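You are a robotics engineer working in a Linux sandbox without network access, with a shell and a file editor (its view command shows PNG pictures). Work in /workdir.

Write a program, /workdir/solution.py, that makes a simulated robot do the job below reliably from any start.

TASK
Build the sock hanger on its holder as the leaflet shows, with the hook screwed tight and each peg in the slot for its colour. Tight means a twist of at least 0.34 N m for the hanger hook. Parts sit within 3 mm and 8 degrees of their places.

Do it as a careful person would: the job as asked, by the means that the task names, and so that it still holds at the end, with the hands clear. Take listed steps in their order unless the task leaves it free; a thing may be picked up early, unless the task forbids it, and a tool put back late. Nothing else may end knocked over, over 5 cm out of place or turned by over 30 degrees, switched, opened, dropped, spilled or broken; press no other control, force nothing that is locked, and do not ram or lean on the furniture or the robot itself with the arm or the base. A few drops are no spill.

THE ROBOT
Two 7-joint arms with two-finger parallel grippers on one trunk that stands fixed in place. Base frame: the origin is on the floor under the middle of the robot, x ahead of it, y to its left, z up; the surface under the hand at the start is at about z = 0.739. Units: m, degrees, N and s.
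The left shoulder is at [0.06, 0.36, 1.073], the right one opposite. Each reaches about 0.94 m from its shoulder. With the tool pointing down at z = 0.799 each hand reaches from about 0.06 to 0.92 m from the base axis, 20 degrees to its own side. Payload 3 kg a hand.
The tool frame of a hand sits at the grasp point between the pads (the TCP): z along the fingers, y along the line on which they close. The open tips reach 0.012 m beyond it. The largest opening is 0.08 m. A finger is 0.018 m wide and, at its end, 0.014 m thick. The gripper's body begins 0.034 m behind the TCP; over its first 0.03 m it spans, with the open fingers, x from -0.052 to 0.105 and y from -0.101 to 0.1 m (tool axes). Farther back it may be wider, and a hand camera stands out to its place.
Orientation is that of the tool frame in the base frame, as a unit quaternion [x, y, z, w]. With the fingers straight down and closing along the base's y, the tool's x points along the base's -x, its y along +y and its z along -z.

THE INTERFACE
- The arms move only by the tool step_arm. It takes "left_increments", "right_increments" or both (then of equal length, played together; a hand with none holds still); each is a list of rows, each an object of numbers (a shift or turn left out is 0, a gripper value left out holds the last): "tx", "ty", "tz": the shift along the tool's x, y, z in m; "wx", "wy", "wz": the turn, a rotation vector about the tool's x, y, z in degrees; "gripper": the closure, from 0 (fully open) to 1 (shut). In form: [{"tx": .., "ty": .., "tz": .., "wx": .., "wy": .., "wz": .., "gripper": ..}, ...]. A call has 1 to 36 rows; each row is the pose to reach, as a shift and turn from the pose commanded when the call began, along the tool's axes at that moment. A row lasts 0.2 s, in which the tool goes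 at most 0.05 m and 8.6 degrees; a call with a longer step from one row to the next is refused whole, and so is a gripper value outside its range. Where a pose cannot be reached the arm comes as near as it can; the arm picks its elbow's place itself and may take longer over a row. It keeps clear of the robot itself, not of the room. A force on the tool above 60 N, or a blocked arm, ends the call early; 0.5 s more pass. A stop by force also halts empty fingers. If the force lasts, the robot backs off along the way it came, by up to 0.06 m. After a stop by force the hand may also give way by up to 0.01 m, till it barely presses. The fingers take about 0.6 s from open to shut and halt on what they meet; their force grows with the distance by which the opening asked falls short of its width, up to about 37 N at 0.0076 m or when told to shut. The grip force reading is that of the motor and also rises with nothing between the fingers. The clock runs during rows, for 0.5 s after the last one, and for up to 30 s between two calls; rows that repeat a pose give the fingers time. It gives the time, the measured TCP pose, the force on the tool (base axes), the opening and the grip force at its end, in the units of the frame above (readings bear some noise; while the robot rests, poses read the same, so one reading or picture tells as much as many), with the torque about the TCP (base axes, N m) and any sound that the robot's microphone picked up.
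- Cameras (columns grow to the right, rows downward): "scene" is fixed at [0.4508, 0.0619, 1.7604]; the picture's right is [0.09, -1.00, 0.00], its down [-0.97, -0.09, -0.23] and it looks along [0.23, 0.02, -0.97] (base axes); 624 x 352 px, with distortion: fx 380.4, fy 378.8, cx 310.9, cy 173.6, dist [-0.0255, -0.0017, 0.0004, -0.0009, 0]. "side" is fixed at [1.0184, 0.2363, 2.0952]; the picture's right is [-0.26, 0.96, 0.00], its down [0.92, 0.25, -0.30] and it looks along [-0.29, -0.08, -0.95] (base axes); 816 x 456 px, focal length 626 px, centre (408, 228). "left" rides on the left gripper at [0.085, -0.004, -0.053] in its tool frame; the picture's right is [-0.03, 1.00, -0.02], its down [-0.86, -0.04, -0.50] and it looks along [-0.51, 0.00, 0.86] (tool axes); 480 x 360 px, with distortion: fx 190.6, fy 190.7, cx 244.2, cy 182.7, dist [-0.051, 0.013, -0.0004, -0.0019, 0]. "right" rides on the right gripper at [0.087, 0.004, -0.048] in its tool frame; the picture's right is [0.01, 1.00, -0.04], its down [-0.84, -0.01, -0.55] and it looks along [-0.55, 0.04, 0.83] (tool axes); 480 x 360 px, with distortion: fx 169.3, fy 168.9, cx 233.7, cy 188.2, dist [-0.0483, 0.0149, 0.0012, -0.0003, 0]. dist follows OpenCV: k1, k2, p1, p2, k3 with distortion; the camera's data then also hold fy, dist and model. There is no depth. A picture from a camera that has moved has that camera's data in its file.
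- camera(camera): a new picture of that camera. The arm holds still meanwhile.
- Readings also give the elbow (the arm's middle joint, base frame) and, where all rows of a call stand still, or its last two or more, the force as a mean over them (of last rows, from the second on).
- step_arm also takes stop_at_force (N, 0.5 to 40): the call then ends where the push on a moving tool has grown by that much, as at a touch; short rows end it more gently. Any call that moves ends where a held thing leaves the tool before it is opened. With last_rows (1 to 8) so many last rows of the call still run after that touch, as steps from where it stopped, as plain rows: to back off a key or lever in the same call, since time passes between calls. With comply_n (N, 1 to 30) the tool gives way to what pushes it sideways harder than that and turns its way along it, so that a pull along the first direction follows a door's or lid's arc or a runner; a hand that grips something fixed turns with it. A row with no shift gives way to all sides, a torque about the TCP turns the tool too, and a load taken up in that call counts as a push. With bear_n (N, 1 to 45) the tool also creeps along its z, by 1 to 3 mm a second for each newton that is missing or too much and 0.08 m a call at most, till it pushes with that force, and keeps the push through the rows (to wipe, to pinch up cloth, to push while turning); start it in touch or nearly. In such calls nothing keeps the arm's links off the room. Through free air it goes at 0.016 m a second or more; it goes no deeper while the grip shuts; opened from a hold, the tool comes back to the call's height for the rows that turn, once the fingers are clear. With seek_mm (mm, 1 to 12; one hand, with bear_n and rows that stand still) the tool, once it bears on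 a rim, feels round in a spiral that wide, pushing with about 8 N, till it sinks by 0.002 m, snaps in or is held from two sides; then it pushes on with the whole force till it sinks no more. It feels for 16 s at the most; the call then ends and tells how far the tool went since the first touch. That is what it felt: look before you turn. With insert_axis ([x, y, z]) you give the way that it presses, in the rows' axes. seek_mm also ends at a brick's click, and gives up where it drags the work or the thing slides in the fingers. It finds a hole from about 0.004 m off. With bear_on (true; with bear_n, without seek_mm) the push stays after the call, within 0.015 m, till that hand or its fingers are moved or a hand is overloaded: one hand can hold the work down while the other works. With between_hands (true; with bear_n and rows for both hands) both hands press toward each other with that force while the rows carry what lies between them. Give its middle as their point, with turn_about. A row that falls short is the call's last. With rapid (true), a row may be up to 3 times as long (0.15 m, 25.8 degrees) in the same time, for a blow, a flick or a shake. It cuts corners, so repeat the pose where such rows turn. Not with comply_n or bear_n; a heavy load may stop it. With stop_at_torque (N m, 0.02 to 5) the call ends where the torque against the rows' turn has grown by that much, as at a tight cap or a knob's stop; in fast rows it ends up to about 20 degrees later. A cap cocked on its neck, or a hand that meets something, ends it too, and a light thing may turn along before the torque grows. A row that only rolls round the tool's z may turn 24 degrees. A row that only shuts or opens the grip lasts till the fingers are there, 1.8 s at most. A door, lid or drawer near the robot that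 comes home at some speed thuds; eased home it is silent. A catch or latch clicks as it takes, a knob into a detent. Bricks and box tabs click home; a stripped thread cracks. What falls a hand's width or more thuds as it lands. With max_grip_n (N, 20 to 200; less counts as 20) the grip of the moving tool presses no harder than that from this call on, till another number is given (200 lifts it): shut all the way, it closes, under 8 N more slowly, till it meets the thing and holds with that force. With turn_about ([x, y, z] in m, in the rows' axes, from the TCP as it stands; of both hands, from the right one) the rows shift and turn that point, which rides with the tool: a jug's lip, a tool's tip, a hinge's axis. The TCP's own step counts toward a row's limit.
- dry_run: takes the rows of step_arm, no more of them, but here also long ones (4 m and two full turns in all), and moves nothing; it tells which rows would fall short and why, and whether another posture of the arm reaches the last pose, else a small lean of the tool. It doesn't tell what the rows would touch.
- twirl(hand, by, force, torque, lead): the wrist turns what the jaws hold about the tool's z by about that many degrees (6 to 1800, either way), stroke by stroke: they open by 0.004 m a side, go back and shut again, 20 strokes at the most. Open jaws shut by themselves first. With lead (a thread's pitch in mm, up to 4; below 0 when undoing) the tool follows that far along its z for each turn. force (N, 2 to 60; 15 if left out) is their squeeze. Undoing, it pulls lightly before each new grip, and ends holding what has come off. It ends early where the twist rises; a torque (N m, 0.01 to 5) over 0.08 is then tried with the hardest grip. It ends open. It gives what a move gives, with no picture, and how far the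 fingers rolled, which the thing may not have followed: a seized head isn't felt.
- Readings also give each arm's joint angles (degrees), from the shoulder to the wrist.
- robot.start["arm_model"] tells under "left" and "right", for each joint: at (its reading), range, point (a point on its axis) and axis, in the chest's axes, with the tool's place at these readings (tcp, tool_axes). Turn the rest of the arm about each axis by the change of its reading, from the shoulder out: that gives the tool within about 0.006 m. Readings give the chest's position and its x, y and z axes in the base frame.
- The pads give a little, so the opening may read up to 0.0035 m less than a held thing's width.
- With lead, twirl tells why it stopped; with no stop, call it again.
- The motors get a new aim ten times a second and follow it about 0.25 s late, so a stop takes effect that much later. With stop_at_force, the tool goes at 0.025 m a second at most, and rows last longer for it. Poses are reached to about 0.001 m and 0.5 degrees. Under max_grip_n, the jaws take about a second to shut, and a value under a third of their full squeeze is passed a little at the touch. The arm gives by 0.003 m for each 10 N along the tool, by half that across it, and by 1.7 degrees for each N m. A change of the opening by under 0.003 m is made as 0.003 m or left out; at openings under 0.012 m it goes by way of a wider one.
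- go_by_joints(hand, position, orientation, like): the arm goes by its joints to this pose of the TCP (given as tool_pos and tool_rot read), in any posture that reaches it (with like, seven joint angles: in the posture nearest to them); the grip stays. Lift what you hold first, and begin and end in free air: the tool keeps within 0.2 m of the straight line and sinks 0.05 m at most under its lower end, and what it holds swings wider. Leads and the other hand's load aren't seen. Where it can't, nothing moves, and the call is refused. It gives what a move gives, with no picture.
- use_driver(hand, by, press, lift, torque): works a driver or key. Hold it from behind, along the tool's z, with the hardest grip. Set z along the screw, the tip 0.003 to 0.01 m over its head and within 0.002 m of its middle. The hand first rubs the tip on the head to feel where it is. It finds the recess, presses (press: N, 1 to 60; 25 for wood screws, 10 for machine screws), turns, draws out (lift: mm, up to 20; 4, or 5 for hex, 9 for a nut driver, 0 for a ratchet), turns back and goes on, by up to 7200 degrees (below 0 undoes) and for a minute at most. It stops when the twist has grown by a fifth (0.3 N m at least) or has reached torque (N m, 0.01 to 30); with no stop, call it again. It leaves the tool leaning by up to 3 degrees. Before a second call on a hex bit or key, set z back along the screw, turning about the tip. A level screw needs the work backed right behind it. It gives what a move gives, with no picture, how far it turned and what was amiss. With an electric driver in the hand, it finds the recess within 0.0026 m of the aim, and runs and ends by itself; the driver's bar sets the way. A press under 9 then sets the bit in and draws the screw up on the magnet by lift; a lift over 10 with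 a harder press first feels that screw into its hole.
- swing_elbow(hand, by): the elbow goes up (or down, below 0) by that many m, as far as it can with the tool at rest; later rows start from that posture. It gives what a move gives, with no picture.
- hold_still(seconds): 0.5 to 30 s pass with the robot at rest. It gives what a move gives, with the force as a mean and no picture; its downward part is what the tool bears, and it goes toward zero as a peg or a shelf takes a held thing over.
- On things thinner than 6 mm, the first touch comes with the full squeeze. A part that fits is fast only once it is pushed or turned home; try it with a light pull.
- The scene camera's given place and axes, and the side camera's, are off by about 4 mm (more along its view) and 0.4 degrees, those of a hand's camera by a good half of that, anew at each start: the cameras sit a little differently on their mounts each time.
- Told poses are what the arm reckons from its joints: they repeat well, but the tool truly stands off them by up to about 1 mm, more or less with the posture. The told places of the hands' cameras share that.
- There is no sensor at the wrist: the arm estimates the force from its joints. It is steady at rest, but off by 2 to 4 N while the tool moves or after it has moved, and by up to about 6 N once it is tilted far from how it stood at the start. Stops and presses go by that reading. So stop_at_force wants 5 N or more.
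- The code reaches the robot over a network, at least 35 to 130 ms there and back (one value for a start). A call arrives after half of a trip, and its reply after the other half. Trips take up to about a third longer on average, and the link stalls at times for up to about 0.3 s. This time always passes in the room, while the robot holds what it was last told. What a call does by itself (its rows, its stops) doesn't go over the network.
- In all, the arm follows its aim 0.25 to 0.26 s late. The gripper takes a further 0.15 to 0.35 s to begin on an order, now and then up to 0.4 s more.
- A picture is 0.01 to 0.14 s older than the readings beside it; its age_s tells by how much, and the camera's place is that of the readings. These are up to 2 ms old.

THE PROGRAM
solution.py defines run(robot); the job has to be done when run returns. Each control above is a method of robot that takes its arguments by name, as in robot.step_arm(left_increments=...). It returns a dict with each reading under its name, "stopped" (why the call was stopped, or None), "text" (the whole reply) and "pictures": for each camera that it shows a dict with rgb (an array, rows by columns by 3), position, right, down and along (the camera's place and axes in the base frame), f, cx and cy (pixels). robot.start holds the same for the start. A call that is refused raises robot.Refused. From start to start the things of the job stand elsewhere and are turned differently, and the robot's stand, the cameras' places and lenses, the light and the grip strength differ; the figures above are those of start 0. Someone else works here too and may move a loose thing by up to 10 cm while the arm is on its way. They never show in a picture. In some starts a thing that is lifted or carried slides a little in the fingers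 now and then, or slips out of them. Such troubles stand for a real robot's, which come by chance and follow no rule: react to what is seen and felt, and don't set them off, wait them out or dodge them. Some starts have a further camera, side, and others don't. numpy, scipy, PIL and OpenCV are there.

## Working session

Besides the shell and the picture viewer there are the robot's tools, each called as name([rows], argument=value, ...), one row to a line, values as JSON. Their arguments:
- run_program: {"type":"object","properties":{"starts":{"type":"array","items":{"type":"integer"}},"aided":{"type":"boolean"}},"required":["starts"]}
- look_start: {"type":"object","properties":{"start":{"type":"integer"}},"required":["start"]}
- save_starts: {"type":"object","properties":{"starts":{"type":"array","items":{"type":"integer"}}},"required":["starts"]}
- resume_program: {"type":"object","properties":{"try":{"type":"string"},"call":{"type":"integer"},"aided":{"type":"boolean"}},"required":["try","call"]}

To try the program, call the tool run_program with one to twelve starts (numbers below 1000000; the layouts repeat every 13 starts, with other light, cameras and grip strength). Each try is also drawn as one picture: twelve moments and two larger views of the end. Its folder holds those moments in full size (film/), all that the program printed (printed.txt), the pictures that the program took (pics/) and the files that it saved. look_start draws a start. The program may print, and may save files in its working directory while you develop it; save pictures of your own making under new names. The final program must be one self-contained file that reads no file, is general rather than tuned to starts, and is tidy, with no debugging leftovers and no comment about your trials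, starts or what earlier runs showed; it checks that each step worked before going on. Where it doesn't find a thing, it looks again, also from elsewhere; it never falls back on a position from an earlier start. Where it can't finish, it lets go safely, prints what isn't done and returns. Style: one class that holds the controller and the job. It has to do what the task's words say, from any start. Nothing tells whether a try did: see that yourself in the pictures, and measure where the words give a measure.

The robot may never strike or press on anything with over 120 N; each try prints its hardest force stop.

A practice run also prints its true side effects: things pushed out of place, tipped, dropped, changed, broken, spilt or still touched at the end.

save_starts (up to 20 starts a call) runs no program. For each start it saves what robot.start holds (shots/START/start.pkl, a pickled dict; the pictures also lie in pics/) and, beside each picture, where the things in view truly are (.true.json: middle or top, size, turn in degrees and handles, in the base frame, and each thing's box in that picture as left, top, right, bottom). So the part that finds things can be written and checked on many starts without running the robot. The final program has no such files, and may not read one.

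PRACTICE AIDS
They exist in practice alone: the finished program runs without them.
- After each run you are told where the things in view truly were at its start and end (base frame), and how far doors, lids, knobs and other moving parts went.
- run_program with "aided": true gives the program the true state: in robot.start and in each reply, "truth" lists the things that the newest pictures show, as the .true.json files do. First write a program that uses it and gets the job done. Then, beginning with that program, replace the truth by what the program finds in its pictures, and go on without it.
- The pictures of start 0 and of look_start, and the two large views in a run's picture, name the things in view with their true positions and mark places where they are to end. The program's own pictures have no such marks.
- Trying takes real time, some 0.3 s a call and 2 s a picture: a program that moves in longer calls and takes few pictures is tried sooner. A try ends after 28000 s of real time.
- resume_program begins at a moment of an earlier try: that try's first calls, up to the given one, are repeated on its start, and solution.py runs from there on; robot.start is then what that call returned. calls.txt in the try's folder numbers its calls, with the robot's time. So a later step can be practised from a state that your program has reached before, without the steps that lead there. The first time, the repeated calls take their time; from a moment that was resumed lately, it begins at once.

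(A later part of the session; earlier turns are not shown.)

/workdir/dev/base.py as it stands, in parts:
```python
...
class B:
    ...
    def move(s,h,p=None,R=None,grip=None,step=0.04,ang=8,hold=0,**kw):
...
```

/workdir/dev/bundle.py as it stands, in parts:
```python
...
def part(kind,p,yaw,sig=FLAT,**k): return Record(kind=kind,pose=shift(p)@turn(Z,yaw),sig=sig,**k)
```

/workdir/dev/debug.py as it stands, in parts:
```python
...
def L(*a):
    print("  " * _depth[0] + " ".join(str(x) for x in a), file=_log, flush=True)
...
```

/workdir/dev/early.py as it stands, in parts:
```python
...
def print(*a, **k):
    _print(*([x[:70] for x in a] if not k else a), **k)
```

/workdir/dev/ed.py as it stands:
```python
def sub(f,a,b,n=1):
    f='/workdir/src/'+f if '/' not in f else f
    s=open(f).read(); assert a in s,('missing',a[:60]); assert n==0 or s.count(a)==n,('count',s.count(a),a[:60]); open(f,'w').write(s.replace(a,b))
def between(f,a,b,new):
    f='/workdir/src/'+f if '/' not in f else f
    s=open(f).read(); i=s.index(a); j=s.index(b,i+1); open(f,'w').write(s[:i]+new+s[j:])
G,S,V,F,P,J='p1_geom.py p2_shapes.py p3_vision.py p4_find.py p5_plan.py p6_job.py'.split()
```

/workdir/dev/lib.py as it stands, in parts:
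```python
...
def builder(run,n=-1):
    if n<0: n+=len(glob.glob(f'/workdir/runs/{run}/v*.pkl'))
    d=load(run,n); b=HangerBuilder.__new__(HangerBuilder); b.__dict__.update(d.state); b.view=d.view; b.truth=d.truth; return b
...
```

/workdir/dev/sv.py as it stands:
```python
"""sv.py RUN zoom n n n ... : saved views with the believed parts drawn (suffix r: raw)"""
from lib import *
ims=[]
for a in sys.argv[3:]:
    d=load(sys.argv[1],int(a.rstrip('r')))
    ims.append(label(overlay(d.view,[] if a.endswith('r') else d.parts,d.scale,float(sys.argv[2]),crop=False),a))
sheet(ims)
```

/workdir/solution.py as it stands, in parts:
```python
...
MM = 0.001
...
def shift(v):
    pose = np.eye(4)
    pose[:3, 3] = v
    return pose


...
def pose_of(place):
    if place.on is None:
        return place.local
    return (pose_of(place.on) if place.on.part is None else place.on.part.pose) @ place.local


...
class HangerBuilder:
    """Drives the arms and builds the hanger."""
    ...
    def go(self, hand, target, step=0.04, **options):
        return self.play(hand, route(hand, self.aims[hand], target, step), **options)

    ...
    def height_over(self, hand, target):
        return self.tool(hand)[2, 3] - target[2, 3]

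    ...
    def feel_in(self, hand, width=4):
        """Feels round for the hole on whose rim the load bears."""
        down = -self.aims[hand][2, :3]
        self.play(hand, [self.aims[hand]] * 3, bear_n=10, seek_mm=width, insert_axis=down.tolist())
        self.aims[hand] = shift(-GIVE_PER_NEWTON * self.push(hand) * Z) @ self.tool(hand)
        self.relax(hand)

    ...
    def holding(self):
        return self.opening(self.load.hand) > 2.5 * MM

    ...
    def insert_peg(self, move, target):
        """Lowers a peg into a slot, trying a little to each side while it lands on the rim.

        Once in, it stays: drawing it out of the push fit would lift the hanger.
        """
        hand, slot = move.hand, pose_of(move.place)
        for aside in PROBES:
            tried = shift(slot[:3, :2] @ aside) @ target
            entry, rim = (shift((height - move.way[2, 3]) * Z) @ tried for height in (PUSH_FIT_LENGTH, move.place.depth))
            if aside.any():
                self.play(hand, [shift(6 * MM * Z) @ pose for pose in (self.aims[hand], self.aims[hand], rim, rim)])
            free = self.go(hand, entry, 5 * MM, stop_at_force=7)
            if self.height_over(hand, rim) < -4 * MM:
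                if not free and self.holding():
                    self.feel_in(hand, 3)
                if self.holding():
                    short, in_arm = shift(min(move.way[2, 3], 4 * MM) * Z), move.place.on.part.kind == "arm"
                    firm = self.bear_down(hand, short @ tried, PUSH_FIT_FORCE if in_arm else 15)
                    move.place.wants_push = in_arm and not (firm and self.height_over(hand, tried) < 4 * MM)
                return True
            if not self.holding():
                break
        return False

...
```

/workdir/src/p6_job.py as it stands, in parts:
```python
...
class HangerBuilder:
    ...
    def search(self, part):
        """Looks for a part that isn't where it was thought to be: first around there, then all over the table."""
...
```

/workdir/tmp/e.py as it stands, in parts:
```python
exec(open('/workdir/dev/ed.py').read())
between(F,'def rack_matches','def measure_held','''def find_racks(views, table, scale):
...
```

```bash
cd /workdir; dev/ln 034_start87 1820 2060 175 | grep -v "look_at\|height_in_place p"
```

```text
 =height_in_place 1.697e-05 
 =sits True 
=advance None cpu3.6
advance [4]
 make_room []
 =next_move move[0.0 right peg/red(570.4 -349.9 806.9|y93.6 t0.0) grip(0.0 0.0 13.0|y180.0 t180.0) end(774.4 -194.4 818.8|y127.3 t0.0) final=red peg of arm 4] 
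 travel right (570.4 -349.9 880.0|y-86.4 t180.0) 0.08
 #814 r 7r g80 [ 570.3 -350.3 879.4] F [-1.1, -0.1, -1.6] Tz -0.17 w79.9/0 t1267 
 PIC 98 right
 refit rack 0.90 n147 /1 d [-0.3 -1.1 -0. ] [-0. 0. 0.4] (589.7 -307.0 730.3|y94.0 t0.0) 
 #816 r 1r g27 [ 570.3 -350.2 879.5] F [-1.0, -1.3, -1.4] Tz -0.19 w27.1/0 t1268 
 #817 r 1r [ 570.7 -350.7 860.4] F [-1.1, 0.2, 1.0] Tz -0.08 w27.1/0 t1269 
 #818 r 9r {'saf': 9} [ 569.9 -351. 819.8] F [-0.4, 0.0, 0.0] Tz -0.07 w27.1/0 t1272 
 #819 r 1r g0 [ 569.9 -351. 819.8] F [-0.3, 0.0, 0.0] Tz -0.07 w17.2/42 t1273 
 #820 r 8r [ 570.1 -351.2 904.5] F [-0.9, -1.9, -1.8] Tz -0.27 w17.2/41 t1275 
 travel right (774.4 -194.4 910.1|y-52.7 t180.0)
 #821 r 11r [ 774.7 -195.2 910.2] F [-1.0, -1.2, -2.2] Tz -0.01 w17.2/41 t1278 
 PIC 99 right
 refit arm 0.75 n156 /8 d [ 1.2 -0.5 -0. ] [0. 0. 0.4] (750.8 -162.4 796.8|y-52.3 t0.0) TRUE d[-0.8 0.4 0.2] y-52.0 t0
 #823 r 2r [ 776.4 -195.2 910.7] F [-1.1, -2.0, -1.8] Tz -0.01 w17.2/41 t1279 
 =aim (775.8 -194.8 831.9|y-52.3 t180.0) 
 insert_peg move[0.0 right peg/red(776.3 -195.1 897.7|y127.7 t0.5) grip(0.0 0.0 13.0|y180.0 t180.0) end(775.8 -194.8 818.8|y127.7 t0.0) final=red peg of arm 4] (775.8 -194.8 8
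 #824 r 11r {'saf': 7} [ 776.4 -194.5 896.3] F [-1.2, 0.0, 1.7] Tz 0.12 w17.2/41 t1281 STOP r5 force
 feel_in right 3
 #825 r 3r {'bear_n': 10, 'seek_mm': 3, 'insert_axis': [0.005387929956910561, -0.0026399656804461545, 0.999982000233997]} [ 775.5 -198.3 893.7] F [2.3, 2.4, 6.0] Tz -0.12 w17.
 #826 r 1r [ 775.5 -198.3 893.8] F [2.0, 3.2, 4.4] Tz -0.14 w17.2/41 t1298 
 bear_down right (775.8 -194.8 831.9|y-52.3 t180.0) 48
 #827 r 3r {'saf': 25} [ 775.4 -196.9 893.6] F [0.3, -1.1, 11.2] Tz -0.2 w17.2/41 t1300 
 #828 r 2r {'saf': 25} [ 774.9 -197.1 893.6] F [0.7, 0.3, 18.3] Tz -0.16 w17.2/41 t1301 
 #829 r 2r {'saf': 25} [ 774.9 -197. 893.6] F [0.5, -0.4, 26.2] Tz -0.15 w17.2/41 t1302 
 #830 r 2r {'saf': 25} [ 774.5 -197.1 891.7] F [1.7, -1.4, 31.4] Tz -0.07 w17.2/41 t1303 
 #831 r 2r {'saf': 25} [ 774.5 -197. 891.3] F [0.0, -1.9, 39.9] Tz 0.02 w17.2/41 t1304 
 #832 r 2r {'saf': 25} [ 773.6 -197. 890.5] F [0.5, -1.2, 44.2] Tz 0.06 w17.2/41 t1305 
 #833 r 1r {'saf': 25} [ 773.1 -197. 889.5] F [1.0, -0.7, 44.9] Tz 0.07 w17.2/41 t1306 
 #834 r 1r [ 772.6 -197.3 889.4] F [1.7, 3.3, 4.9] Tz -0.07 w17.2/41 t1306 
 =bear_down False 
 =insert_peg True 
 =insert True 
 =deliver True 
 #835 r 1r g27 [ 772.6 -197.4 889.3] F [-0.4, -0.1, -0.4] Tz -0.09 w27.1/0 t1308 
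 #836 r 4r [ 772.1 -198.9 931.4] F [-0.7, -1.0, -1.0] Tz -0.31 w27.1/0 t1309 
 PIC 100 right
 refit arm 0.78 n119 /8 d [-1.6 -0.3 -0. ] [-0. 0. -1.3] (749.3 -162.7 796.8|y-53.6 t0.0) TRUE d[-0.3 -0.3 0.2] y-54.0 t0
 refit peg 0.68 n36 /8 d [ 0.5 1.6 -46.1] [ -2.2 0.3 178. ] (773.5 -195.7 830.2|y-53.6 t0.0) TRUE d[-18.5 25.7 -11.3] y-55.0 t1
 =height_in_place 0.01138 
 push_home peg/red(773.5 -195.7 830.2|y-53.6 t0.0) red peg of arm 4
 travel right (773.6 -195.6 885.7|y180.0 t180.0) 0
 #838 r 19r g0 [ 776.1 -196.7 900.2] F [-2.5, -4.1, 22.9] Tz 0.05 w0.0/32 t1314 
 #839 r 1r g0 [ 775.4 -195.4 899.9] F [-2.1, -4.9, 44.4] Tz 0.19 w0.0/32 t1315 
 =travel False 
 travel right (778.6 -195.6 907.4|y180.0 t180.0) 0.08
 #840 r 1r g80 [ 776.7 -194.7 886.9] F [3.9, 1.0, 11.6] Tz 0.14 w79.2/0 t1316 
 #841 r 1r g80 [ 775.5 -196.9 897.3] F [-1.2, -1.1, -1.4] Tz -0.02 w79.5/0 t1317 
 =travel False 
 PIC 101 right
 refit arm 0.80 n234 /8 d [-2.5 -2.4 -0. ] [ 0. -0. -2.3] (746.8 -165.1 796.8|y-55.9 t0.0) TRUE d[0.2 0.1 0.2] y-56.0 t0
 refit peg 0.44 n35 /8 d [0. 0. 0.] [-0. 0. -0.] (773.5 -195.7 830.2|y-53.6 t0.0) TRUE d[-21.5 23.7 -11.3] y-58.0 t1
 refit arm 0.80 n234 /8 d [-0. -0. 0.] [-0. -0. -0.] (746.8 -165.1 796.8|y-55.9 t0.0) TRUE d[0.2 0.1 0.2] y-56.0 t0
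 push_home peg/red(773.5 -195.7 830.2|y-53.6 t0.0) red peg of arm 4
 travel right (769.7 -198.9 885.7|y180.0 t180.0) 0
 #843 r 1r g0 [ 770. -199.2 885.8] F [-1.3, -0.6, -0.7] Tz -0.08 w0.0/29 t1319 
 work_in right (769.7 -198.9 840.7|y180.0 t180.0) 48
 #844 r 9r {'saf': 7} [ 770.4 -199.5 881.2] F [-0.7, -1.4, -0.1] Tz -0.09 w0.0/29 t1320 STOP r3 force
 bear_down right (769.7 -198.9 840.7|y180.0 t180.0) 48
 #845 r 2r {'saf': 25} [ 770.5 -199.3 881. ] F [-0.5, -2.3, 7.9] Tz -0.1 w0.0/29 t1321 
 #846 r 2r {'saf': 25} [ 770.4 -199.3 880.8] F [1.2, -2.1, 15.5] Tz -0.08 w0.0/29 t1322 
 #847 r 2r {'saf': 25} [ 770.4 -199.4 880.9] F [1.3, -2.3, 22.8] Tz -0.07 w0.0/29 t1323 
 #848 r 2r {'saf': 25} [ 770.4 -199.8 880.6] F [1.2, -3.2, 28.9] Tz -0.06 w0.0/29 t1324 
 #849 r 2r {'saf': 25} [ 771. -200.2 879.8] F [1.6, -5.2, 35.8] Tz -0.07 w0.0/29 t1325 
 #850 r 2r {'saf': 25} [ 771.4 -200.4 878.9] F [3.9, -5.4, 41.3] Tz 0.03 w0.0/28 t1326 
 #851 r 2r {'saf': 25} [ 771.2 -200.6 878.5] F [5.1, -5.2, 44.4] Tz 0.08 w0.0/29 t1327 
 #852 r 1r {'saf': 25} [ 771.1 -200.9 878.3] F [3.9, -5.4, 47.5] Tz 0.11 w0.0/29 t1328 
 #853 r 1r [ 771.1 -200.8 879.1] F [2.0, -2.0, 3.1] Tz -0.14 w0.0/29 t1329 
 =bear_down False 
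 =press False 
 feel_in right
 #854 r 3r {'bear_n': 10, 'seek_mm': 4, 'insert_axis': [0.04316686046605341, 0.005496744117576662, 0.9990527553445865]} [ 768.9 -199. 876.4] F [-2.7, 0.0, 6.9] Tz -0.04 w0.0/2
 #855 r 1r [ 768.7 -199.8 876.4] F [-1.1, 0.0, 4.2] Tz -0.08 w0.0/29 t1346 
 #856 r 7r {'saf': 7} [ 768.5 -200.5 876.5] F [-0.3, 0.1, 1.1] Tz -0.07 w0.0/28 t1348 STOP r3 force
 bear_down right (768.7 -199.8 840.7|y180.0 t180.0) 48
 #857 r 2r {'saf': 25} [ 769.1 -200.9 876.3] F [-1.7, -0.6, 7.9] Tz -0.1 w0.0/28 t1348 
 #858 r 2r {'saf': 25} [ 769.1 -200.9 876.1] F [-2.1, -0.4, 15.4] Tz -0.07 w0.0/28 t1349 
 #859 r 2r {'saf': 25} [ 769.1 -200.9 876. ] F [-2.3, -0.9, 23.1] Tz -0.05 w0.0/29 t1350 
 #860 r 2r {'saf': 25} [ 769.1 -200.8 875.8] F [-2.9, -1.3, 31.1] Tz 0.01 w0.0/28 t1351 
 #861 r 2r {'saf': 25} [ 769.2 -200.9 875.6] F [-1.6, -1.3, 37.8] Tz 0.06 w0.0/28 t1352 
 #862 r 2r {'saf': 25} [ 769. -201.1 875.4] F [-2.1, -1.3, 44.3] Tz 0.11 w0.0/29 t1353 
 #863 r 1r {'saf': 25} [ 768.8 -201.3 875.2] F [-0.9, -1.2, 47.4] Tz 0.05 w0.0/28 t1354 
 #864 r 1r [ 768.8 -201.3 876. ] F [-2.4, 0.8, 4.6] Tz -0.13 w0.0/29 t1355 
 =bear_down False 
 =press False 
 =work_in False 
 #865 r 1r [ 769.7 -200.3 883.9] F [-0.4, -1.7, 0.0] Tz -0.06 w0.0/29 t1356 
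 travel right (772.2 -194.6 907.4|y-120.0 t180.0) 0.08
 #866 r 10r g80 [ 772.2 -195.4 907.2] F [-0.7, 0.5, -0.9] Tz -0.23 w79.9/0 t1358 
 PIC 102 right
 refit arm 0.87 n276 /8 d [-1.4 -1.7 -0. ] [ 0. -0. -2.2] (745.4 -166.8 796.8|y-58.1 t0.0) TRUE d[-0.4 0.8 0.2] y-58.0 t0
 refit peg 0.45 n37 /8 d [0. 0. 0.] [-0. 0. -0.] (773.5 -195.7 830.2|y-53.6 t0.0) TRUE d[-5.5 -7.3 22.7] y122.0 t22
 refit arm 0.87 n276 /8 d [ 0. 0. -0.] [0. 0. 0.] (745.4 -166.8 796.8|y-58.1 t0.0) TRUE d[-0.4 0.8 0.2] y-58.0 t0
 push_home peg/red(773.5 -195.7 830.2|y-53.6 t0.0) red peg of arm 4
 travel right (767.0 -201.5 885.7|y180.0 t180.0) 0
 #868 r 10r g0 [ 766.6 -201.6 884.6] F [-0.8, -0.5, -0.2] Tz -0.05 w0.0/31 t1362 
 work_in right (767.0 -201.5 840.7|y180.0 t180.0) 48
 #869 r 9r {'saf': 7} [ 767.1 -201.9 876.2] F [-0.4, -2.4, 0.7] Tz -0.03 w0.0/32 t1363 STOP r5 force
 bear_down right (767.0 -201.5 840.7|y180.0 t180.0) 48
 #870 r 2r {'saf': 25} [ 767.2 -201.8 875.9] F [-0.4, -3.1, 8.6] Tz -0.01 w0.0/32 t1364 
 #871 r 2r {'saf': 25} [ 767.3 -201.7 875.7] F [-1.4, -3.2, 16.0] Tz 0.03 w0.0/32 t1365 
 #872 r 2r {'saf': 25} [ 767.4 -201.4 875.5] F [-3.0, -2.7, 23.2] Tz 0.05 w0.0/31 t1366 
 #873 r 2r {'saf': 25} [ 767.5 -201.3 875.3] F [-2.5, -2.8, 29.4] Tz 0.08 w0.0/32 t1367 
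 #874 r 2r {'saf': 25} [ 767.5 -201.2 875.1] F [-0.5, -2.9, 36.8] Tz 0.1 w0.0/32 t1368 
 #875 r 2r {'saf': 25} [ 767.3 -201.3 875.2] F [-1.4, -3.1, 44.4] Tz 0.07 w0.0/32 t1369 
 #876 r 1r {'saf': 25} [ 767.1 -201.3 875.1] F [-0.3, -3.1, 47.2] Tz 0.04 w0.0/31 t1370 
 #877 r 1r [ 767.3 -201. 875.7] F [-3.1, -1.7, 3.7] Tz -0.05 w0.0/32 t1370 
 =bear_down False 
 =press False 
 feel_in right
 #878 r 3r {'bear_n': 10, 'seek_mm': 4, 'insert_axis': [0.038601942973742295, 0.008519424999657804, 0.9992183492091845]} [ 769.8 -199.2 874.5] F [-0.5, 1.3, 7.8] Tz -0.13 w0.0
 #879 r 1r [ 769.3 -199.8 874.7] F [0.0, 0.4, 4.2] Tz -0.15 w0.0/32 t1388 
 #880 r 6r {'saf': 7} [ 769.5 -200.3 874.8] F [-0.9, -1.2, 1.7] Tz -0.16 w0.0/32 t1389 STOP r2 force
 bear_down right (769.3 -199.8 840.7|y180.0 t180.0) 48
 #881 r 2r {'saf': 25} [ 769.7 -201. 874.4] F [-3.5, -2.5, 9.6] Tz -0.21 w0.0/32 t1390 
 #882 r 2r {'saf': 25} [ 769.5 -201. 874.3] F [0.1, -1.6, 14.9] Tz -0.23 w0.0/32 t1391 
 #883 r 2r {'saf': 25} [ 769.5 -201. 874.1] F [-3.3, -2.7, 23.0] Tz -0.21 w0.0/31 t1392 
 #884 r 2r {'saf': 25} [ 769.4 -201. 874. ] F [-1.3, -2.7, 30.2] Tz -0.22 w0.0/32 t1393 
 #885 r 2r {'saf': 25} [ 769.5 -201.2 874.1] F [-2.0, -2.9, 37.9] Tz -0.23 w0.0/31 t1394 
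 #886 r 2r {'saf': 25} [ 769.4 -201.1 873.9] F [-2.6, -3.2, 44.1] Tz -0.21 w0.0/32 t1395 
 #887 r 1r {'saf': 25} [ 769.1 -201.2 873.7] F [-1.4, -2.7, 46.7] Tz -0.26 w0.0/32 t1396 
 #888 r 1r [ 768.6 -201.2 874.4] F [-2.8, -0.1, 4.3] Tz -0.18 w0.0/32 t1396 
 =bear_down False 
 =press False 
 =work_in False 
 #889 r 1r [ 767.3 -203.5 884.2] F [-1.5, -1.2, -0.9] Tz -0.22 w0.0/32 t1397 
 travel right (769.5 -205.9 907.4|y120.0 t180.0) 0.08
 #890 r 10r g80 [ 770. -206.9 907.2] F [-2.4, -1.2, -1.0] Tz -0.13 w79.5/0 t1400 
 PIC 103 right
 refit arm 0.87 n139 /8 d [ 0.7 2.4 -0. ] [ 0. -0. 1.2] (746.1 -164.4 796.8|y-57.0 t0.0) TRUE d[ 0.9 -0.6 0.2] y-57.0 t0
 refit peg 0.59 n27 /8 d [-4.9 -2.9 -9.9] [ 0. -0. -3.4] (768.6 -198.6 820.4|y-57.0 t0.0) TRUE d[-16.6 25.6 -1.4] y-58.0 t1
 =height_in_place 0.001513 
 =sits True cpu3.6
 inspect
 travel right (701.7 -98.5 953.1|y180.0 t170.0) 0.08
 #892 r 10r g80 [701.3 -99.4 952.6] F [0.5, -1.0, -0.5] Tz -0.07 w79.5/0 t1403 
 PIC 104 right
 refit holder 0.79 n103 /3 d [ 0. -0.4 -0. ] [-0. -0. -0.] (701.9 -98.8 730.3|y39.5 t0.0) 
 refit hub 0.81 n34 /3 d [-0.4 -0.4 -0. ] [-0. -0. 0.3] (702.2 -99.6 780.1|y38.1 t0.0) TRUE d[-0.2 0.6 0. ] y39.0 t0
 refit arm 0.88 n237 /8 d [-0.6 -0.7 0. ] [-0. -0. -0.] (763.2 -49.6 796.8|y39.1 t0.0) TRUE d[0.8 0.6 0.2] y39.0 t0
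 refit arm 0.87 n224 /8 d [-1. -2.3 -0. ] [ 0. -0. 1.5] (649.3 -39.4 796.8|y131.6 t0.0) TRUE d[-0.3 0.4 0.2] y131.0 t0
 refit arm 0.89 n218 /8 d [ 2.5 -1.5 0. ] [-0. -0. 1.5] (641.2 -150.6 796.8|y-139.4 t0.0) TRUE d[-0.2 -0.4 0.2] y-140.0 t0
 refit arm 0.86 n252 /8 d [ 0.4 -0.4 0. ] [-0. 0. 0.2] (746.5 -164.8 796.8|y-56.8 t0.0) TRUE d[ 0.5 -0.2 0.2] y-57.0 t0
 =inspect None cpu2.1
=advance None cpu6.7
square_up
 swing arm 4 2.85
 travel right (769.1 -198.9 883.9|y-56.8 t180.0) 0.02686
 #894 r 19r g27 [ 768.8 -199.3 883.3] F [-1.3, -0.2, -0.6] Tz -0.06 w27.1/0 t1410 
 #895 r 1r g27 [ 768.8 -199.4 883.6] F [-1.3, -0.6, -0.5] Tz -0.07 w27.1/0 t1411 
 #896 r 1r [ 768.9 -199.6 874.1] F [-1.7, -1.5, 0.0] Tz -0.13 w27.1/0 t1411 
 #897 r 9r {'saf': 9} [ 769. -198.5 833.4] F [-0.7, -2.2, 0.2] Tz -0.01 w27.1/0 t1414 
 #898 r 1r g0 [ 768.9 -198.5 833.4] F [-0.8, -2.2, 0.4] Tz 0.02 w9.2/41 t1415 
 #899 r 9r {'saf': 20} [ 782.6 -188.2 833.5] F [-5.4, -2.5, 0.5] Tz -0.02 w9.2/41 t1417 
 #900 r 4r {'saf': 20} [ 778.9 -191.8 833.6] F [0.2, 0.3, -0.6] Tz -0.07 w9.2/41 t1419 
 #901 r 1r g27 [ 779. -191.8 833.7] F [0.5, -0.3, -0.5] Tz -0.05 w27.4/0 t1420 
 #902 r 4r [ 778.8 -192.1 878.1] F [-1.3, -1.0, -0.6] Tz -0.23 w27.4/0 t1421 
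 inspect
 travel right (701.7 -98.8 953.1|y180.0 t170.0) 0.08
 #903 r 20r g80 [702.2 -99. 953.5] F [-1.0, -1.4, -0.8] Tz -0.1 w79.5/0 t1426 
 PIC 105 right
 refit holder 0.85 n113 /3 d [-0.4 -0.8 -0. ] [-0. 0. -0.] (701.5 -99.7 730.3|y39.5 t0.0) 
 refit hub 0.80 n33 /3 d [-0.5 -0.6 -0. ] [-0. 0. 0.2] (701.7 -100.1 780.1|y38.4 t0.0) TRUE d[0.3 1.1 0. ] y39.0 t0
 refit arm 0.91 n246 /8 d [-0.7 -1.3 -0. ] [-0. 0. -0.1] (762.5 -50.8 796.8|y39.0 t0.0) TRUE d[1.5 1.8 0.2] y39.0 t0
 refit arm 0.91 n230 /8 d [ 0. -1.1 -0. ] [-0. -0. -0.2] (649.4 -40.5 796.8|y131.3 t0.0) TRUE d[0.6 2.5 0.2] y131.0 t0
 refit arm 0.88 n216 /8 d [-0.1 -0.5 -0. ] [ 0. -0. -0.1] (641.1 -151.1 796.8|y-139.5 t0.0) TRUE d[-0.1 1.1 0.2] y-140.0 t0
 refit arm 0.81 n225 /8 d [ 5.3 3.3 -0. ] [-0. 0. 6.4] (751.8 -161.5 796.8|y-50.4 t0.0) TRUE d[1.2 0.5 0.2] y-50.0 t0
 =inspect None cpu2.1
 swing arm 2 -2.85
 travel right (622.3 -9.9 883.9|y131.3 t180.0) 0.02686
 #905 r 10r g27 [622.5 -9.9 885. ] F [-0.1, -1.5, -0.5] Tz -0.11 w26.7/0 t1431 
 #906 r 1r g27 [622.4 -10.1 884.8] F [0.0, -1.6, -0.6] Tz -0.09 w26.7/0 t1432 
 #907 r 1r [622.4 -9.9 873.7] F [-1.3, -1.7, -0.4] Tz 0.01 w26.7/0 t1433 
 #908 r 8r {'saf': 9} [622.3 -9.5 833.6] F [-0.8, -1.0, 0.0] Tz -0.14 w26.7/0 t1435 
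 #909 r 1r g0 [622.3 -9.6 833.6] F [-1.0, -0.8, 0.3] Tz -0.14 w17.2/41 t1436 
 #910 r 5r {'saf': 20} [628.8 -3.4 833.7] F [-2.8, -2.4, -0.7] Tz -0.2 w17.2/41 t1438 
 #911 r 4r {'saf': 20} [625.4 -6.9 833.7] F [0.7, -1.2, -1.6] Tz -0.11 w17.2/41 t1439 
 #912 r 1r g27 [625.4 -6.9 833.7] F [0.4, -1.3, -1.5] Tz -0.14 w27.1/0 t1440 
 #913 r 4r [624.5 -7.2 878.8] F [-0.5, -0.4, -0.1] Tz -0.31 w27.1/0 t1442 
 inspect
 travel right (701.3 -99.7 953.1|y180.0 t170.0) 0.08
 #914 r 10r g80 [701.5 -99.4 953.3] F [-0.9, -1.0, -0.2] Tz -0.1 w79.5/0 t1445 
 PIC 106 right
```

```bash
cd /workdir/dev; rm -f ../tmp/a.png; OMP_NUM_THREADS=1 python sv.py 034_start87 1.6 99r 100r 101r 102r; grep -n "#82[45] " ../runs/034_start87/log.txt | cut -c1-900;  OMP_NUM_THREADS=1 python - <<'E'
from lib import *
for n in range(98,104):
    b=builder('034_start87',n)
    print(n,[t for t in b.truth if 'peg' in t['name'] and t['centre'][2]>0.80], b.scale)
E
```

```text
1857:          #824  r 11r  {'stop_at_force': 7} [ 776.4 -194.5  896.3] F [-1.2, 0.0, 1.7] Tz 0.12 w17.2/41 q [-17  54  44  76 -38  64 -96] t1281 STOP stopped in row 5 (right hand): the force on the tool changed by as much as was asked; the commanded pose now lies on the row's line, as far along as the tool got {'stopped in row 5 (right hand)': "the force on the tool changed by as much as was asked; the commanded pose now lies on the row's line, as far along as the tool got"}
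1859:            #825  r 3r  {'bear_n': 10, 'seek_mm': 3, 'insert_axis': [0.005387929956910561, -0.0026399656804461545, 0.999982000233997]} [ 775.5 -198.3  893.7] F [2.3, 2.4, 6.0] Tz -0.12 w17.2/40 q [-17  53  43  77 -37  63 -98] t1298  {'the right tool went since the first touch': [-0.001, -0.0034, -0.0025]}
98 [] 0.9757005733517949
99 [{'name': 'hanger peg', 'centre': [0.774, -0.194, 0.868], 'size': [0.019, 0.019, 0.082], 'yaw': 127.0, 'tilt': 0, 'foot_top_z': [0.827, 0.909]}] 0.9757005733517949
100 [{'name': 'hanger peg', 'centre': [0.773, -0.196, 0.847], 'size': [0.019, 0.019, 0.082], 'yaw': 111.0, 'tilt': 1, 'foot_top_z': [0.806, 0.888]}] 0.9757005733517949
101 [{'name': 'hanger peg', 'centre': [0.771, -0.211, 0.841], 'size': [0.019, 0.019, 0.082], 'yaw': 128.0, 'tilt': 26, 'foot_top_z': [0.799, 0.884]}] 0.9757005733517949
102 [{'name': 'hanger peg', 'centre': [0.768, -0.203, 0.823], 'size': [0.019, 0.019, 0.082], 'yaw': 122.0, 'tilt': 22, 'foot_top_z': [0.781, 0.864]}] 0.9757005733517949
103 [{'name': 'hanger peg', 'centre': [0.77, -0.201, 0.821], 'size': [0.019, 0.019, 0.082], 'yaw': 123.0, 'tilt': 21, 'foot_top_z': [0.78, 0.863]}] 0.9757005733517949
```

View /workdir/tmp/a.png

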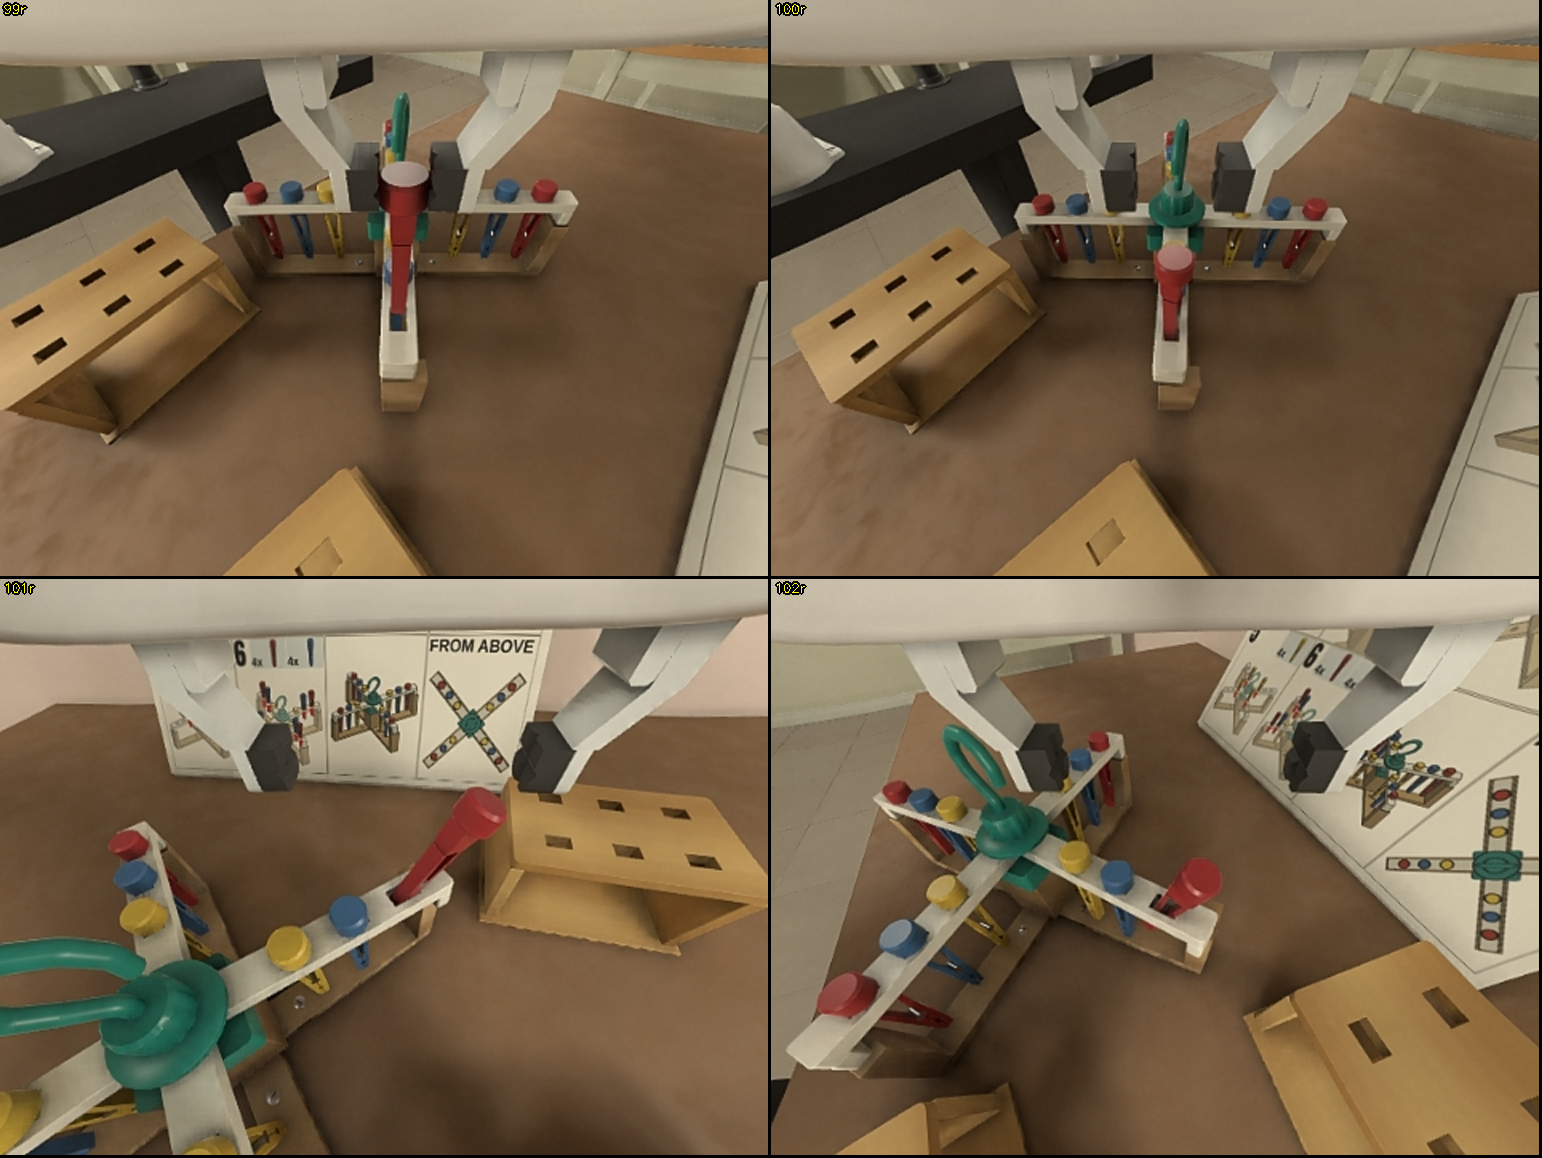

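```bash
cd /workdir; cat > dev/ps.py <<'E'
"""ps.py RUNPREFIX... : peg insertions that stopped early"""
import sys,re,glob
tot=0
for run in sorted(sum([glob.glob('/workdir/runs/%s*/log.txt'%p) for p in sys.argv[1:]],[])):
    t=[l.strip() for l in open(run)]
    for n,l in enumerate(t):
        if l.startswith('insert_peg') and 'of arm' in l:
            z=float(re.findall(r'\((\S+) (\S+) (\S+)\|y\S+ t(\S+)\)',l)[-1][2]); tilt=float(re.findall(r'\((\S+) (\S+) (\S+)\|y\S+ t(\S+)\)',l)[-1][3]); tot+=1
            end=float(re.search(r'end\(\S+ \S+ (\S+)\|',l)[1])
            out=[]; early=False
            for k in t[n+1:]:
                if k.startswith('=insert_peg'): break
                m=re.match(r'#\d+ +\w +\d+r +(\{.*?\})? *\[ *(\S+) +(\S+) +(\S+) *\] F \[(\S+), (\S+), (\S+)\]',k)
                if m:
                    tag='seek' if 'seek' in k else 'S' if 'STOP' in k else ''
                    out.append('%s%.0f/%.0fN'%(tag,float(m[4])-z,float(m[7])))
            if out and out[0].startswith('S'): print(run.split('/')[-2][1:].replace('start',''),n+1,'t%.0f'%(180-tilt),' '.join(out[:11]))
print(tot)
E
python dev/ps.py 028 029 030 032 034
```

```text
28_24 1304 t0 S54/3N seek44/4N 44/11N 43/17N 41/24N 38/24N 32/25N 28/27N 23/26N 17/26N 12/26N
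28_30 647 t30 S72/2N 79/2N 27/4N 25/8N 22/11N 18/12N 13/12N 8/12N 3/13N 0/15N 0/21N
28_34 1212 t30 S62/-0N 69/-1N S62/1N 68/-3N 18/0N 14/1N 14/11N 14/19N 14/28N 10/33N 6/32N
28_39 769 t10 S37/2N seek31/3N 30/10N 30/19N 28/24N 26/24N 21/25N 16/26N 11/26N 4/24N 0/24N
28_39 1173 t30 S63/-2N 68/-3N 18/-1N 17/5N 13/5N 7/4N 2/6N 2/2N
30_10 1856 t0 S73/0N 79/-1N S73/1N 78/0N 27/1N 23/3N 23/12N 19/14N 14/14N 9/14N 4/13N
30_12 1407 t10 S34/3N seek27/0N 27/8N 25/14N 23/16N 20/20N 16/21N 13/23N 8/21N 3/21N -0/24N
30_2 1318 t0 S72/1N 77/-0N S72/-0N 78/0N S66/1N seek60/0N 59/8N 59/16N 58/22N 57/27N 54/31N
30_2 1743 t0 S72/0N 78/1N S72/1N 78/0N S64/0N seek46/2N 45/7N 44/15N 42/20N 40/24N 34/24N
30_4 965 t0 S32/-1N seek28/-1N 27/8N 21/1N 18/9N 14/10N 10/10N 6/11N 6/21N 5/28N 5/33N
30_6 883 t30 S75/-1N 80/-3N S75/-0N 80/-2N 29/3N 25/6N 21/6N 16/6N 11/7N 6/7N 2/6N
30_6 1330 t0 S59/-1N seek52/0N 52/9N 51/14N 50/20N 48/23N 44/27N 38/25N 34/27N 30/26N 25/27N
32_59 1191 t10 S61/1N seek51/2N 51/8N 51/16N 49/20N 45/22N 44/28N 43/36N 43/42N 43/47N 43/3N
32_64 1702 t30 S76/1N 80/1N 27/2N 25/5N 25/12N 20/12N 14/12N 10/12N 6/12N 0/13N 0/18N
34_78 1467 t30 S38/0N seek32/-1N 31/6N 31/11N 29/16N 27/19N 22/19N 16/19N 10/18N 7/20N -1/16N
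34_83 1011 t0 S70/-2N 76/-3N 27/-0N 23/2N 23/10N 20/13N 16/14N 11/14N 6/14N 1/14N 0/20N
34_84 902 t10 S75/-1N 80/-1N S75/1N 80/-0N S75/1N 80/-2N S75/-0N 80/1N S75/0N 80/0N S75/1N
34_84 932 t10 S67/-0N seek60/-2N 60/8N 60/15N 54/13N 47/12N 42/13N 38/13N 33/14N 28/15N 23/16N
34_84 1037 t0 S61/0N seek49/1N 49/9N 48/13N 44/15N 39/14N 34/14N 30/16N 24/14N 19/14N 14/15N
34_85 1664 t0 S30/1N seek28/-0N 28/6N 28/14N 26/19N 24/26N 23/31N 21/36N 19/38N 17/43N 16/44N
34_87 1690 t0 S63/-0N seek58/0N 58/7N 58/15N 58/24N 58/32N 56/37N 52/39N 50/42N 47/39N 44/43N
34_87 1856 t0 S64/2N seek62/6N 62/4N 62/11N 62/18N 62/26N 60/31N 59/40N 59/44N 58/45N 58/5N
34_89 1740 t0 S63/2N seek58/1N 58/9N 58/17N 57/25N 57/31N 56/38N 53/42N 46/32N 41/35N 37/35N
500
```

```bash
cd /workdir; python - <<'E'
exec(open('/workdir/dev/ed.py').read())
sub(J,'''            free = self.go(hand, entry, 5 * MM, stop_at_force=7)
            if self.height_over(hand, rim) < -4 * MM:
                if not free and self.holding():
                    self.feel_in(hand, 3)
                if self.holding():
''','''            self.go(hand, entry, 5 * MM, stop_at_force=7)
            if self.height_over(hand, rim) < -4 * MM:
                if self.holding():
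''')
E
cat > dev/bias.py <<'E'


# forced early contact of pegs
_ip = HangerBuilder.insert_peg
_B = np.random.default_rng(5)
def insert_peg(self, move, target):
    if move.place.on.part.kind == "arm":
        rim = shift((move.place.depth - move.way[2, 3]) * Z) @ target
        if self.go(move.hand, shift(-7 * MM * Z) @ rim, 5 * MM, stop_at_force=7):
            b = np.array([_B.uniform(-1.5, 1.5), _B.choice([-1, 1]) * _B.uniform(1.2, 2.2)])
            L("BIAS", b.round(1))
            bias = shift(pose_of(move.place)[:3, :2] @ b * MM)
            self.go(move.hand, bias @ self.aims[move.hand])
            target = bias @ target
    return _ip(self, move, target)
HangerBuilder.insert_peg = insert_peg
HangerBuilder.square_up = lambda self: True
E
cat src/p*.py dev/debug.py dev/bias.py > solution.py
```

```text
(no output)
```

run_program(starts=[87,59,89,85], aided=true)

```text
start 87: the program crashed; ended at 0 s after 0 calls; force stops 0; side effects: none; picture: runs/035_start87/film.png
truly, at the start (base frame, m): hanger hub middle [0.9, 0.151, 0.756], turned 5.0 degrees; hanger arm middle [0.772, 0.18, 0.742], turned -43.0 degrees; hanger arm middle [0.605, -0.141, 0.742], turned 42.0 degrees; hanger arm middle [0.859, -0.046, 0.742], turned -89.0 degrees; hanger arm middle [0.752, -0.178, 0.742], turned 65.0 degrees; hanger peg middle [0.563, -0.265, 0.777], turned 94.0 degrees; hanger peg middle [0.613, -0.348, 0.777], turned -85.0 degrees; hanger peg middle [0.803, -0.385, 0.777], turned 80.0 degrees; hanger peg middle [0.608, -0.263, 0.777], turned 93.0 degrees; hanger peg middle [0.81, -0.343, 0.777], turned -102.0 degrees; hanger peg middle [0.566, -0.308, 0.777], turned 94.0 degrees; hanger peg middle [0.862, -0.309, 0.777], turned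 80.0 degrees; hanger peg middle [0.854, -0.351, 0.777], turned 80.0 degrees; hanger peg middle [0.61, -0.305, 0.777], turned 94.0 degrees; hanger peg middle [0.847, -0.393, 0.777], turned 80.0 degrees; hanger peg middle [0.569, -0.351, 0.777], turned 94.0 degrees
truly, at the end (base frame, m): hanger hub middle [0.9, 0.151, 0.756], turned 5.0 degrees; hanger arm middle [0.772, 0.18, 0.742], turned -43.0 degrees; hanger arm middle [0.605, -0.141, 0.742], turned 42.0 degrees; hanger arm middle [0.859, -0.046, 0.742], turned -89.0 degrees; hanger arm middle [0.752, -0.178, 0.742], turned 65.0 degrees; hanger peg middle [0.563, -0.265, 0.777], turned 94.0 degrees; hanger peg middle [0.613, -0.348, 0.777], turned -85.0 degrees; hanger peg middle [0.803, -0.385, 0.777], turned 80.0 degrees; hanger peg middle [0.608, -0.263, 0.777], turned 93.0 degrees; hanger peg middle [0.81, -0.343, 0.777], turned -102.0 degrees; hanger peg middle [0.566, -0.308, 0.777], turned 94.0 degrees; hanger peg middle [0.862, -0.309, 0.777], turned 80.0 degrees; hanger peg middle [0.854, -0.351, 0.777], turned 80.0 degrees; hanger peg middle [0.61, -0.305, 0.777], turned 94.0 degrees; hanger peg middle [0.847, -0.393, 0.777], turned 80.0 degrees; hanger peg middle [0.569, -0.351, 0.777], turned 94.0 degrees
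Traceback (most recent call last):
  File "solution.py", line 2258, in run
    b = _B[0] = HangerBuilder(Proxy(robot))
        ~~^^^
TypeError: 'numpy.random._generator.Generator' object does not support item assignment

start 59: the program crashed; ended at 0 s after 0 calls; force stops 0; side effects: none; picture: runs/035_start59/film.png
truly, at the start (base frame, m): hanger hub middle [0.537, 0.441, 0.758], turned -81.0 degrees; hanger arm middle [0.792, 0.353, 0.744], turned -4.0 degrees; hanger arm middle [0.716, 0.426, 0.744], turned 21.0 degrees; hanger arm middle [0.641, 0.146, 0.744], turned 40.0 degrees; hanger arm middle [0.871, 0.477, 0.744], turned -28.0 degrees; hanger peg middle [0.616, -0.078, 0.779], turned 108.0 degrees; hanger peg middle [0.643, -0.159, 0.779], turned 108.0 degrees; hanger peg middle [0.773, -0.113, 0.779], turned 92.0 degrees; hanger peg middle [0.672, -0.104, 0.779], turned 108.0 degrees; hanger peg middle [0.776, -0.156, 0.779], turned 94.0 degrees; hanger peg middle [0.629, -0.118, 0.779], turned 108.0 degrees; hanger peg middle [0.818, -0.11, 0.779], turned -87.0 degrees; hanger peg middle [0.77, -0.07, 0.779], turned 95.0 degrees; hanger peg middle [0.686, -0.145, 0.779], turned 108.0 degrees; hanger peg middle [0.815, -0.067, 0.779], turned -88.0 degrees; hanger peg middle [0.659, -0.063, 0.779], turned 108.0 degrees
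truly, at the end (base frame, m): hanger hub middle [0.537, 0.441, 0.758], turned -81.0 degrees; hanger arm middle [0.792, 0.353, 0.744], turned -4.0 degrees; hanger arm middle [0.716, 0.426, 0.744], turned 21.0 degrees; hanger arm middle [0.641, 0.146, 0.744], turned 40.0 degrees; hanger arm middle [0.871, 0.477, 0.744], turned -28.0 degrees; hanger peg middle [0.616, -0.078, 0.779], turned 108.0 degrees; hanger peg middle [0.643, -0.159, 0.779], turned 108.0 degrees; hanger peg middle [0.773, -0.113, 0.779], turned 92.0 degrees; hanger peg middle [0.672, -0.104, 0.779], turned 108.0 degrees; hanger peg middle [0.776, -0.156, 0.779], turned 94.0 degrees; hanger peg middle [0.629, -0.118, 0.779], turned 108.0 degrees; hanger peg middle [0.818, -0.11, 0.779], turned -87.0 degrees; hanger peg middle [0.77, -0.07, 0.779], turned 95.0 degrees; hanger peg middle [0.686, -0.145, 0.779], turned 108.0 degrees; hanger peg middle [0.815, -0.067, 0.779], turned -88.0 degrees; hanger peg middle [0.659, -0.063, 0.779], turned 108.0 degrees
Traceback (most recent call last):
  File "solution.py", line 2258, in run
    b = _B[0] = HangerBuilder(Proxy(robot))
        ~~^^^
TypeError: 'numpy.random._generator.Generator' object does not support item assignment

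start 89: the program crashed; ended at 0 s after 0 calls; force stops 0; side effects: none; picture: runs/035_start89/film.png
truly, at the start (base frame, m): hanger hub middle [0.889, 0.288, 0.766], turned 89.0 degrees; hanger arm middle [0.684, -0.069, 0.751], turned 43.0 degrees; hanger arm middle [0.688, 0.132, 0.751], turned -95.0 degrees; hanger arm middle [0.871, -0.064, 0.751], turned 18.0 degrees; hanger arm middle [0.588, 0.045, 0.751], turned -90.0 degrees; hanger peg middle [0.593, -0.258, 0.787], turned 74.0 degrees; hanger peg middle [0.625, -0.312, 0.787], turned 74.0 degrees; hanger peg middle [0.815, -0.384, 0.787], turned 59.0 degrees; hanger peg middle [0.637, -0.27, 0.787], turned 74.0 degrees; hanger peg middle [0.754, -0.398, 0.787], turned 59.0 degrees; hanger peg middle [0.581, -0.299, 0.787], turned 74.0 degrees; hanger peg middle [0.798, -0.323, 0.787], turned 59.0 degrees; hanger peg middle [0.776, -0.36, 0.787], turned 59.0 degrees; hanger peg middle [0.613, -0.354, 0.787], turned 74.0 degrees; hanger peg middle [0.793, -0.421, 0.787], turned 59.0 degrees; hanger peg middle [0.569, -0.341, 0.787], turned 74.0 degrees
truly, at the end (base frame, m): hanger hub middle [0.889, 0.288, 0.766], turned 89.0 degrees; hanger arm middle [0.684, -0.069, 0.751], turned 43.0 degrees; hanger arm middle [0.688, 0.132, 0.751], turned -95.0 degrees; hanger arm middle [0.871, -0.064, 0.751], turned 18.0 degrees; hanger arm middle [0.588, 0.045, 0.751], turned -90.0 degrees; hanger peg middle [0.593, -0.258, 0.787], turned 74.0 degrees; hanger peg middle [0.625, -0.312, 0.787], turned 74.0 degrees; hanger peg middle [0.815, -0.384, 0.787], turned 59.0 degrees; hanger peg middle [0.637, -0.27, 0.787], turned 74.0 degrees; hanger peg middle [0.754, -0.398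, 0.787], turned 59.0 degrees; hanger peg middle [0.581, -0.299, 0.787], turned 74.0 degrees; hanger peg middle [0.798, -0.323, 0.787], turned 59.0 degrees; hanger peg middle [0.776, -0.36, 0.787], turned 59.0 degrees; hanger peg middle [0.613, -0.354, 0.787], turned 74.0 degrees; hanger peg middle [0.793, -0.421, 0.787], turned 59.0 degrees; hanger peg middle [0.569, -0.341, 0.787], turned 74.0 degrees
Traceback (most recent call last):
  File "solution.py", line 2258, in run
    b = _B[0] = HangerBuilder(Proxy(robot))
        ~~^^^
TypeError: 'numpy.random._generator.Generator' object does not support item assignment

start 85: the program crashed; ended at 0 s after 0 calls; force stops 0; side effects: none; picture: runs/035_start85/film.png
truly, at the start (base frame, m): hanger hub middle [0.537, 0.441, 0.758], turned -81.0 degrees; hanger arm middle [0.792, 0.353, 0.744], turned -4.0 degrees; hanger arm middle [0.716, 0.425, 0.744], turned 21.0 degrees; hanger arm middle [0.641, 0.146, 0.744], turned 40.0 degrees; hanger arm middle [0.871, 0.477, 0.744], turned -28.0 degrees; hanger peg middle [0.616, -0.078, 0.779], turned 108.0 degrees; hanger peg middle [0.643, -0.16, 0.779], turned 108.0 degrees; hanger peg middle [0.773, -0.113, 0.779], turned 92.0 degrees; hanger peg middle [0.672, -0.105, 0.779], turned 108.0 degrees; hanger peg middle [0.776, -0.156, 0.779], turned 94.0 degrees; hanger peg middle [0.629, -0.119, 0.779], turned 108.0 degrees; hanger peg middle [0.818, -0.11, 0.779], turned -87.0 degrees; hanger peg middle [0.77, -0.07, 0.779], turned 95.0 degrees; hanger peg middle [0.686, -0.146, 0.779], turned 108.0 degrees; hanger peg middle [0.815, -0.067, 0.779], turned -88.0 degrees; hanger peg middle [0.659, -0.064, 0.779], turned 108.0 degrees
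truly, at the end (base frame, m): hanger hub middle [0.537, 0.441, 0.758], turned -81.0 degrees; hanger arm middle [0.792, 0.353, 0.744], turned -4.0 degrees; hanger arm middle [0.716, 0.425, 0.744], turned 21.0 degrees; hanger arm middle [0.641, 0.146, 0.744], turned 40.0 degrees; hanger arm middle [0.871, 0.477, 0.744], turned -28.0 degrees; hanger peg middle [0.616, -0.078, 0.779], turned 108.0 degrees; hanger peg middle [0.643, -0.16, 0.779], turned 108.0 degrees; hanger peg middle [0.773, -0.113, 0.779], turned 92.0 degrees; hanger peg middle [0.672, -0.105, 0.779], turned 108.0 degrees; hanger peg middle [0.776, -0.156, 0.779], turned 94.0 degrees; hanger peg middle [0.629, -0.119, 0.779], turned 108.0 degrees; hanger peg middle [0.818, -0.11, 0.779], turned -87.0 degrees; hanger peg middle [0.77, -0.07, 0.779], turned 95.0 degrees; hanger peg middle [0.686, -0.146, 0.779], turned 108.0 degrees; hanger peg middle [0.815, -0.067, 0.779], turned -88.0 degrees; hanger peg middle [0.659, -0.064, 0.779], turned 108.0 degrees
Traceback (most recent call last):
  File "solution.py", line 2258, in run
    b = _B[0] = HangerBuilder(Proxy(robot))
        ~~^^^
TypeError: 'numpy.random._generator.Generator' object does not support item assignment
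```

```bash
cd /workdir; sed -i 's/_B\b/_RB/g' dev/bias.py; grep -n "_ip\b" dev/debug.py; cat src/p*.py dev/debug.py dev/bias.py > solution.py; rm -rf runs/035_*
```

```text
(no output)
```

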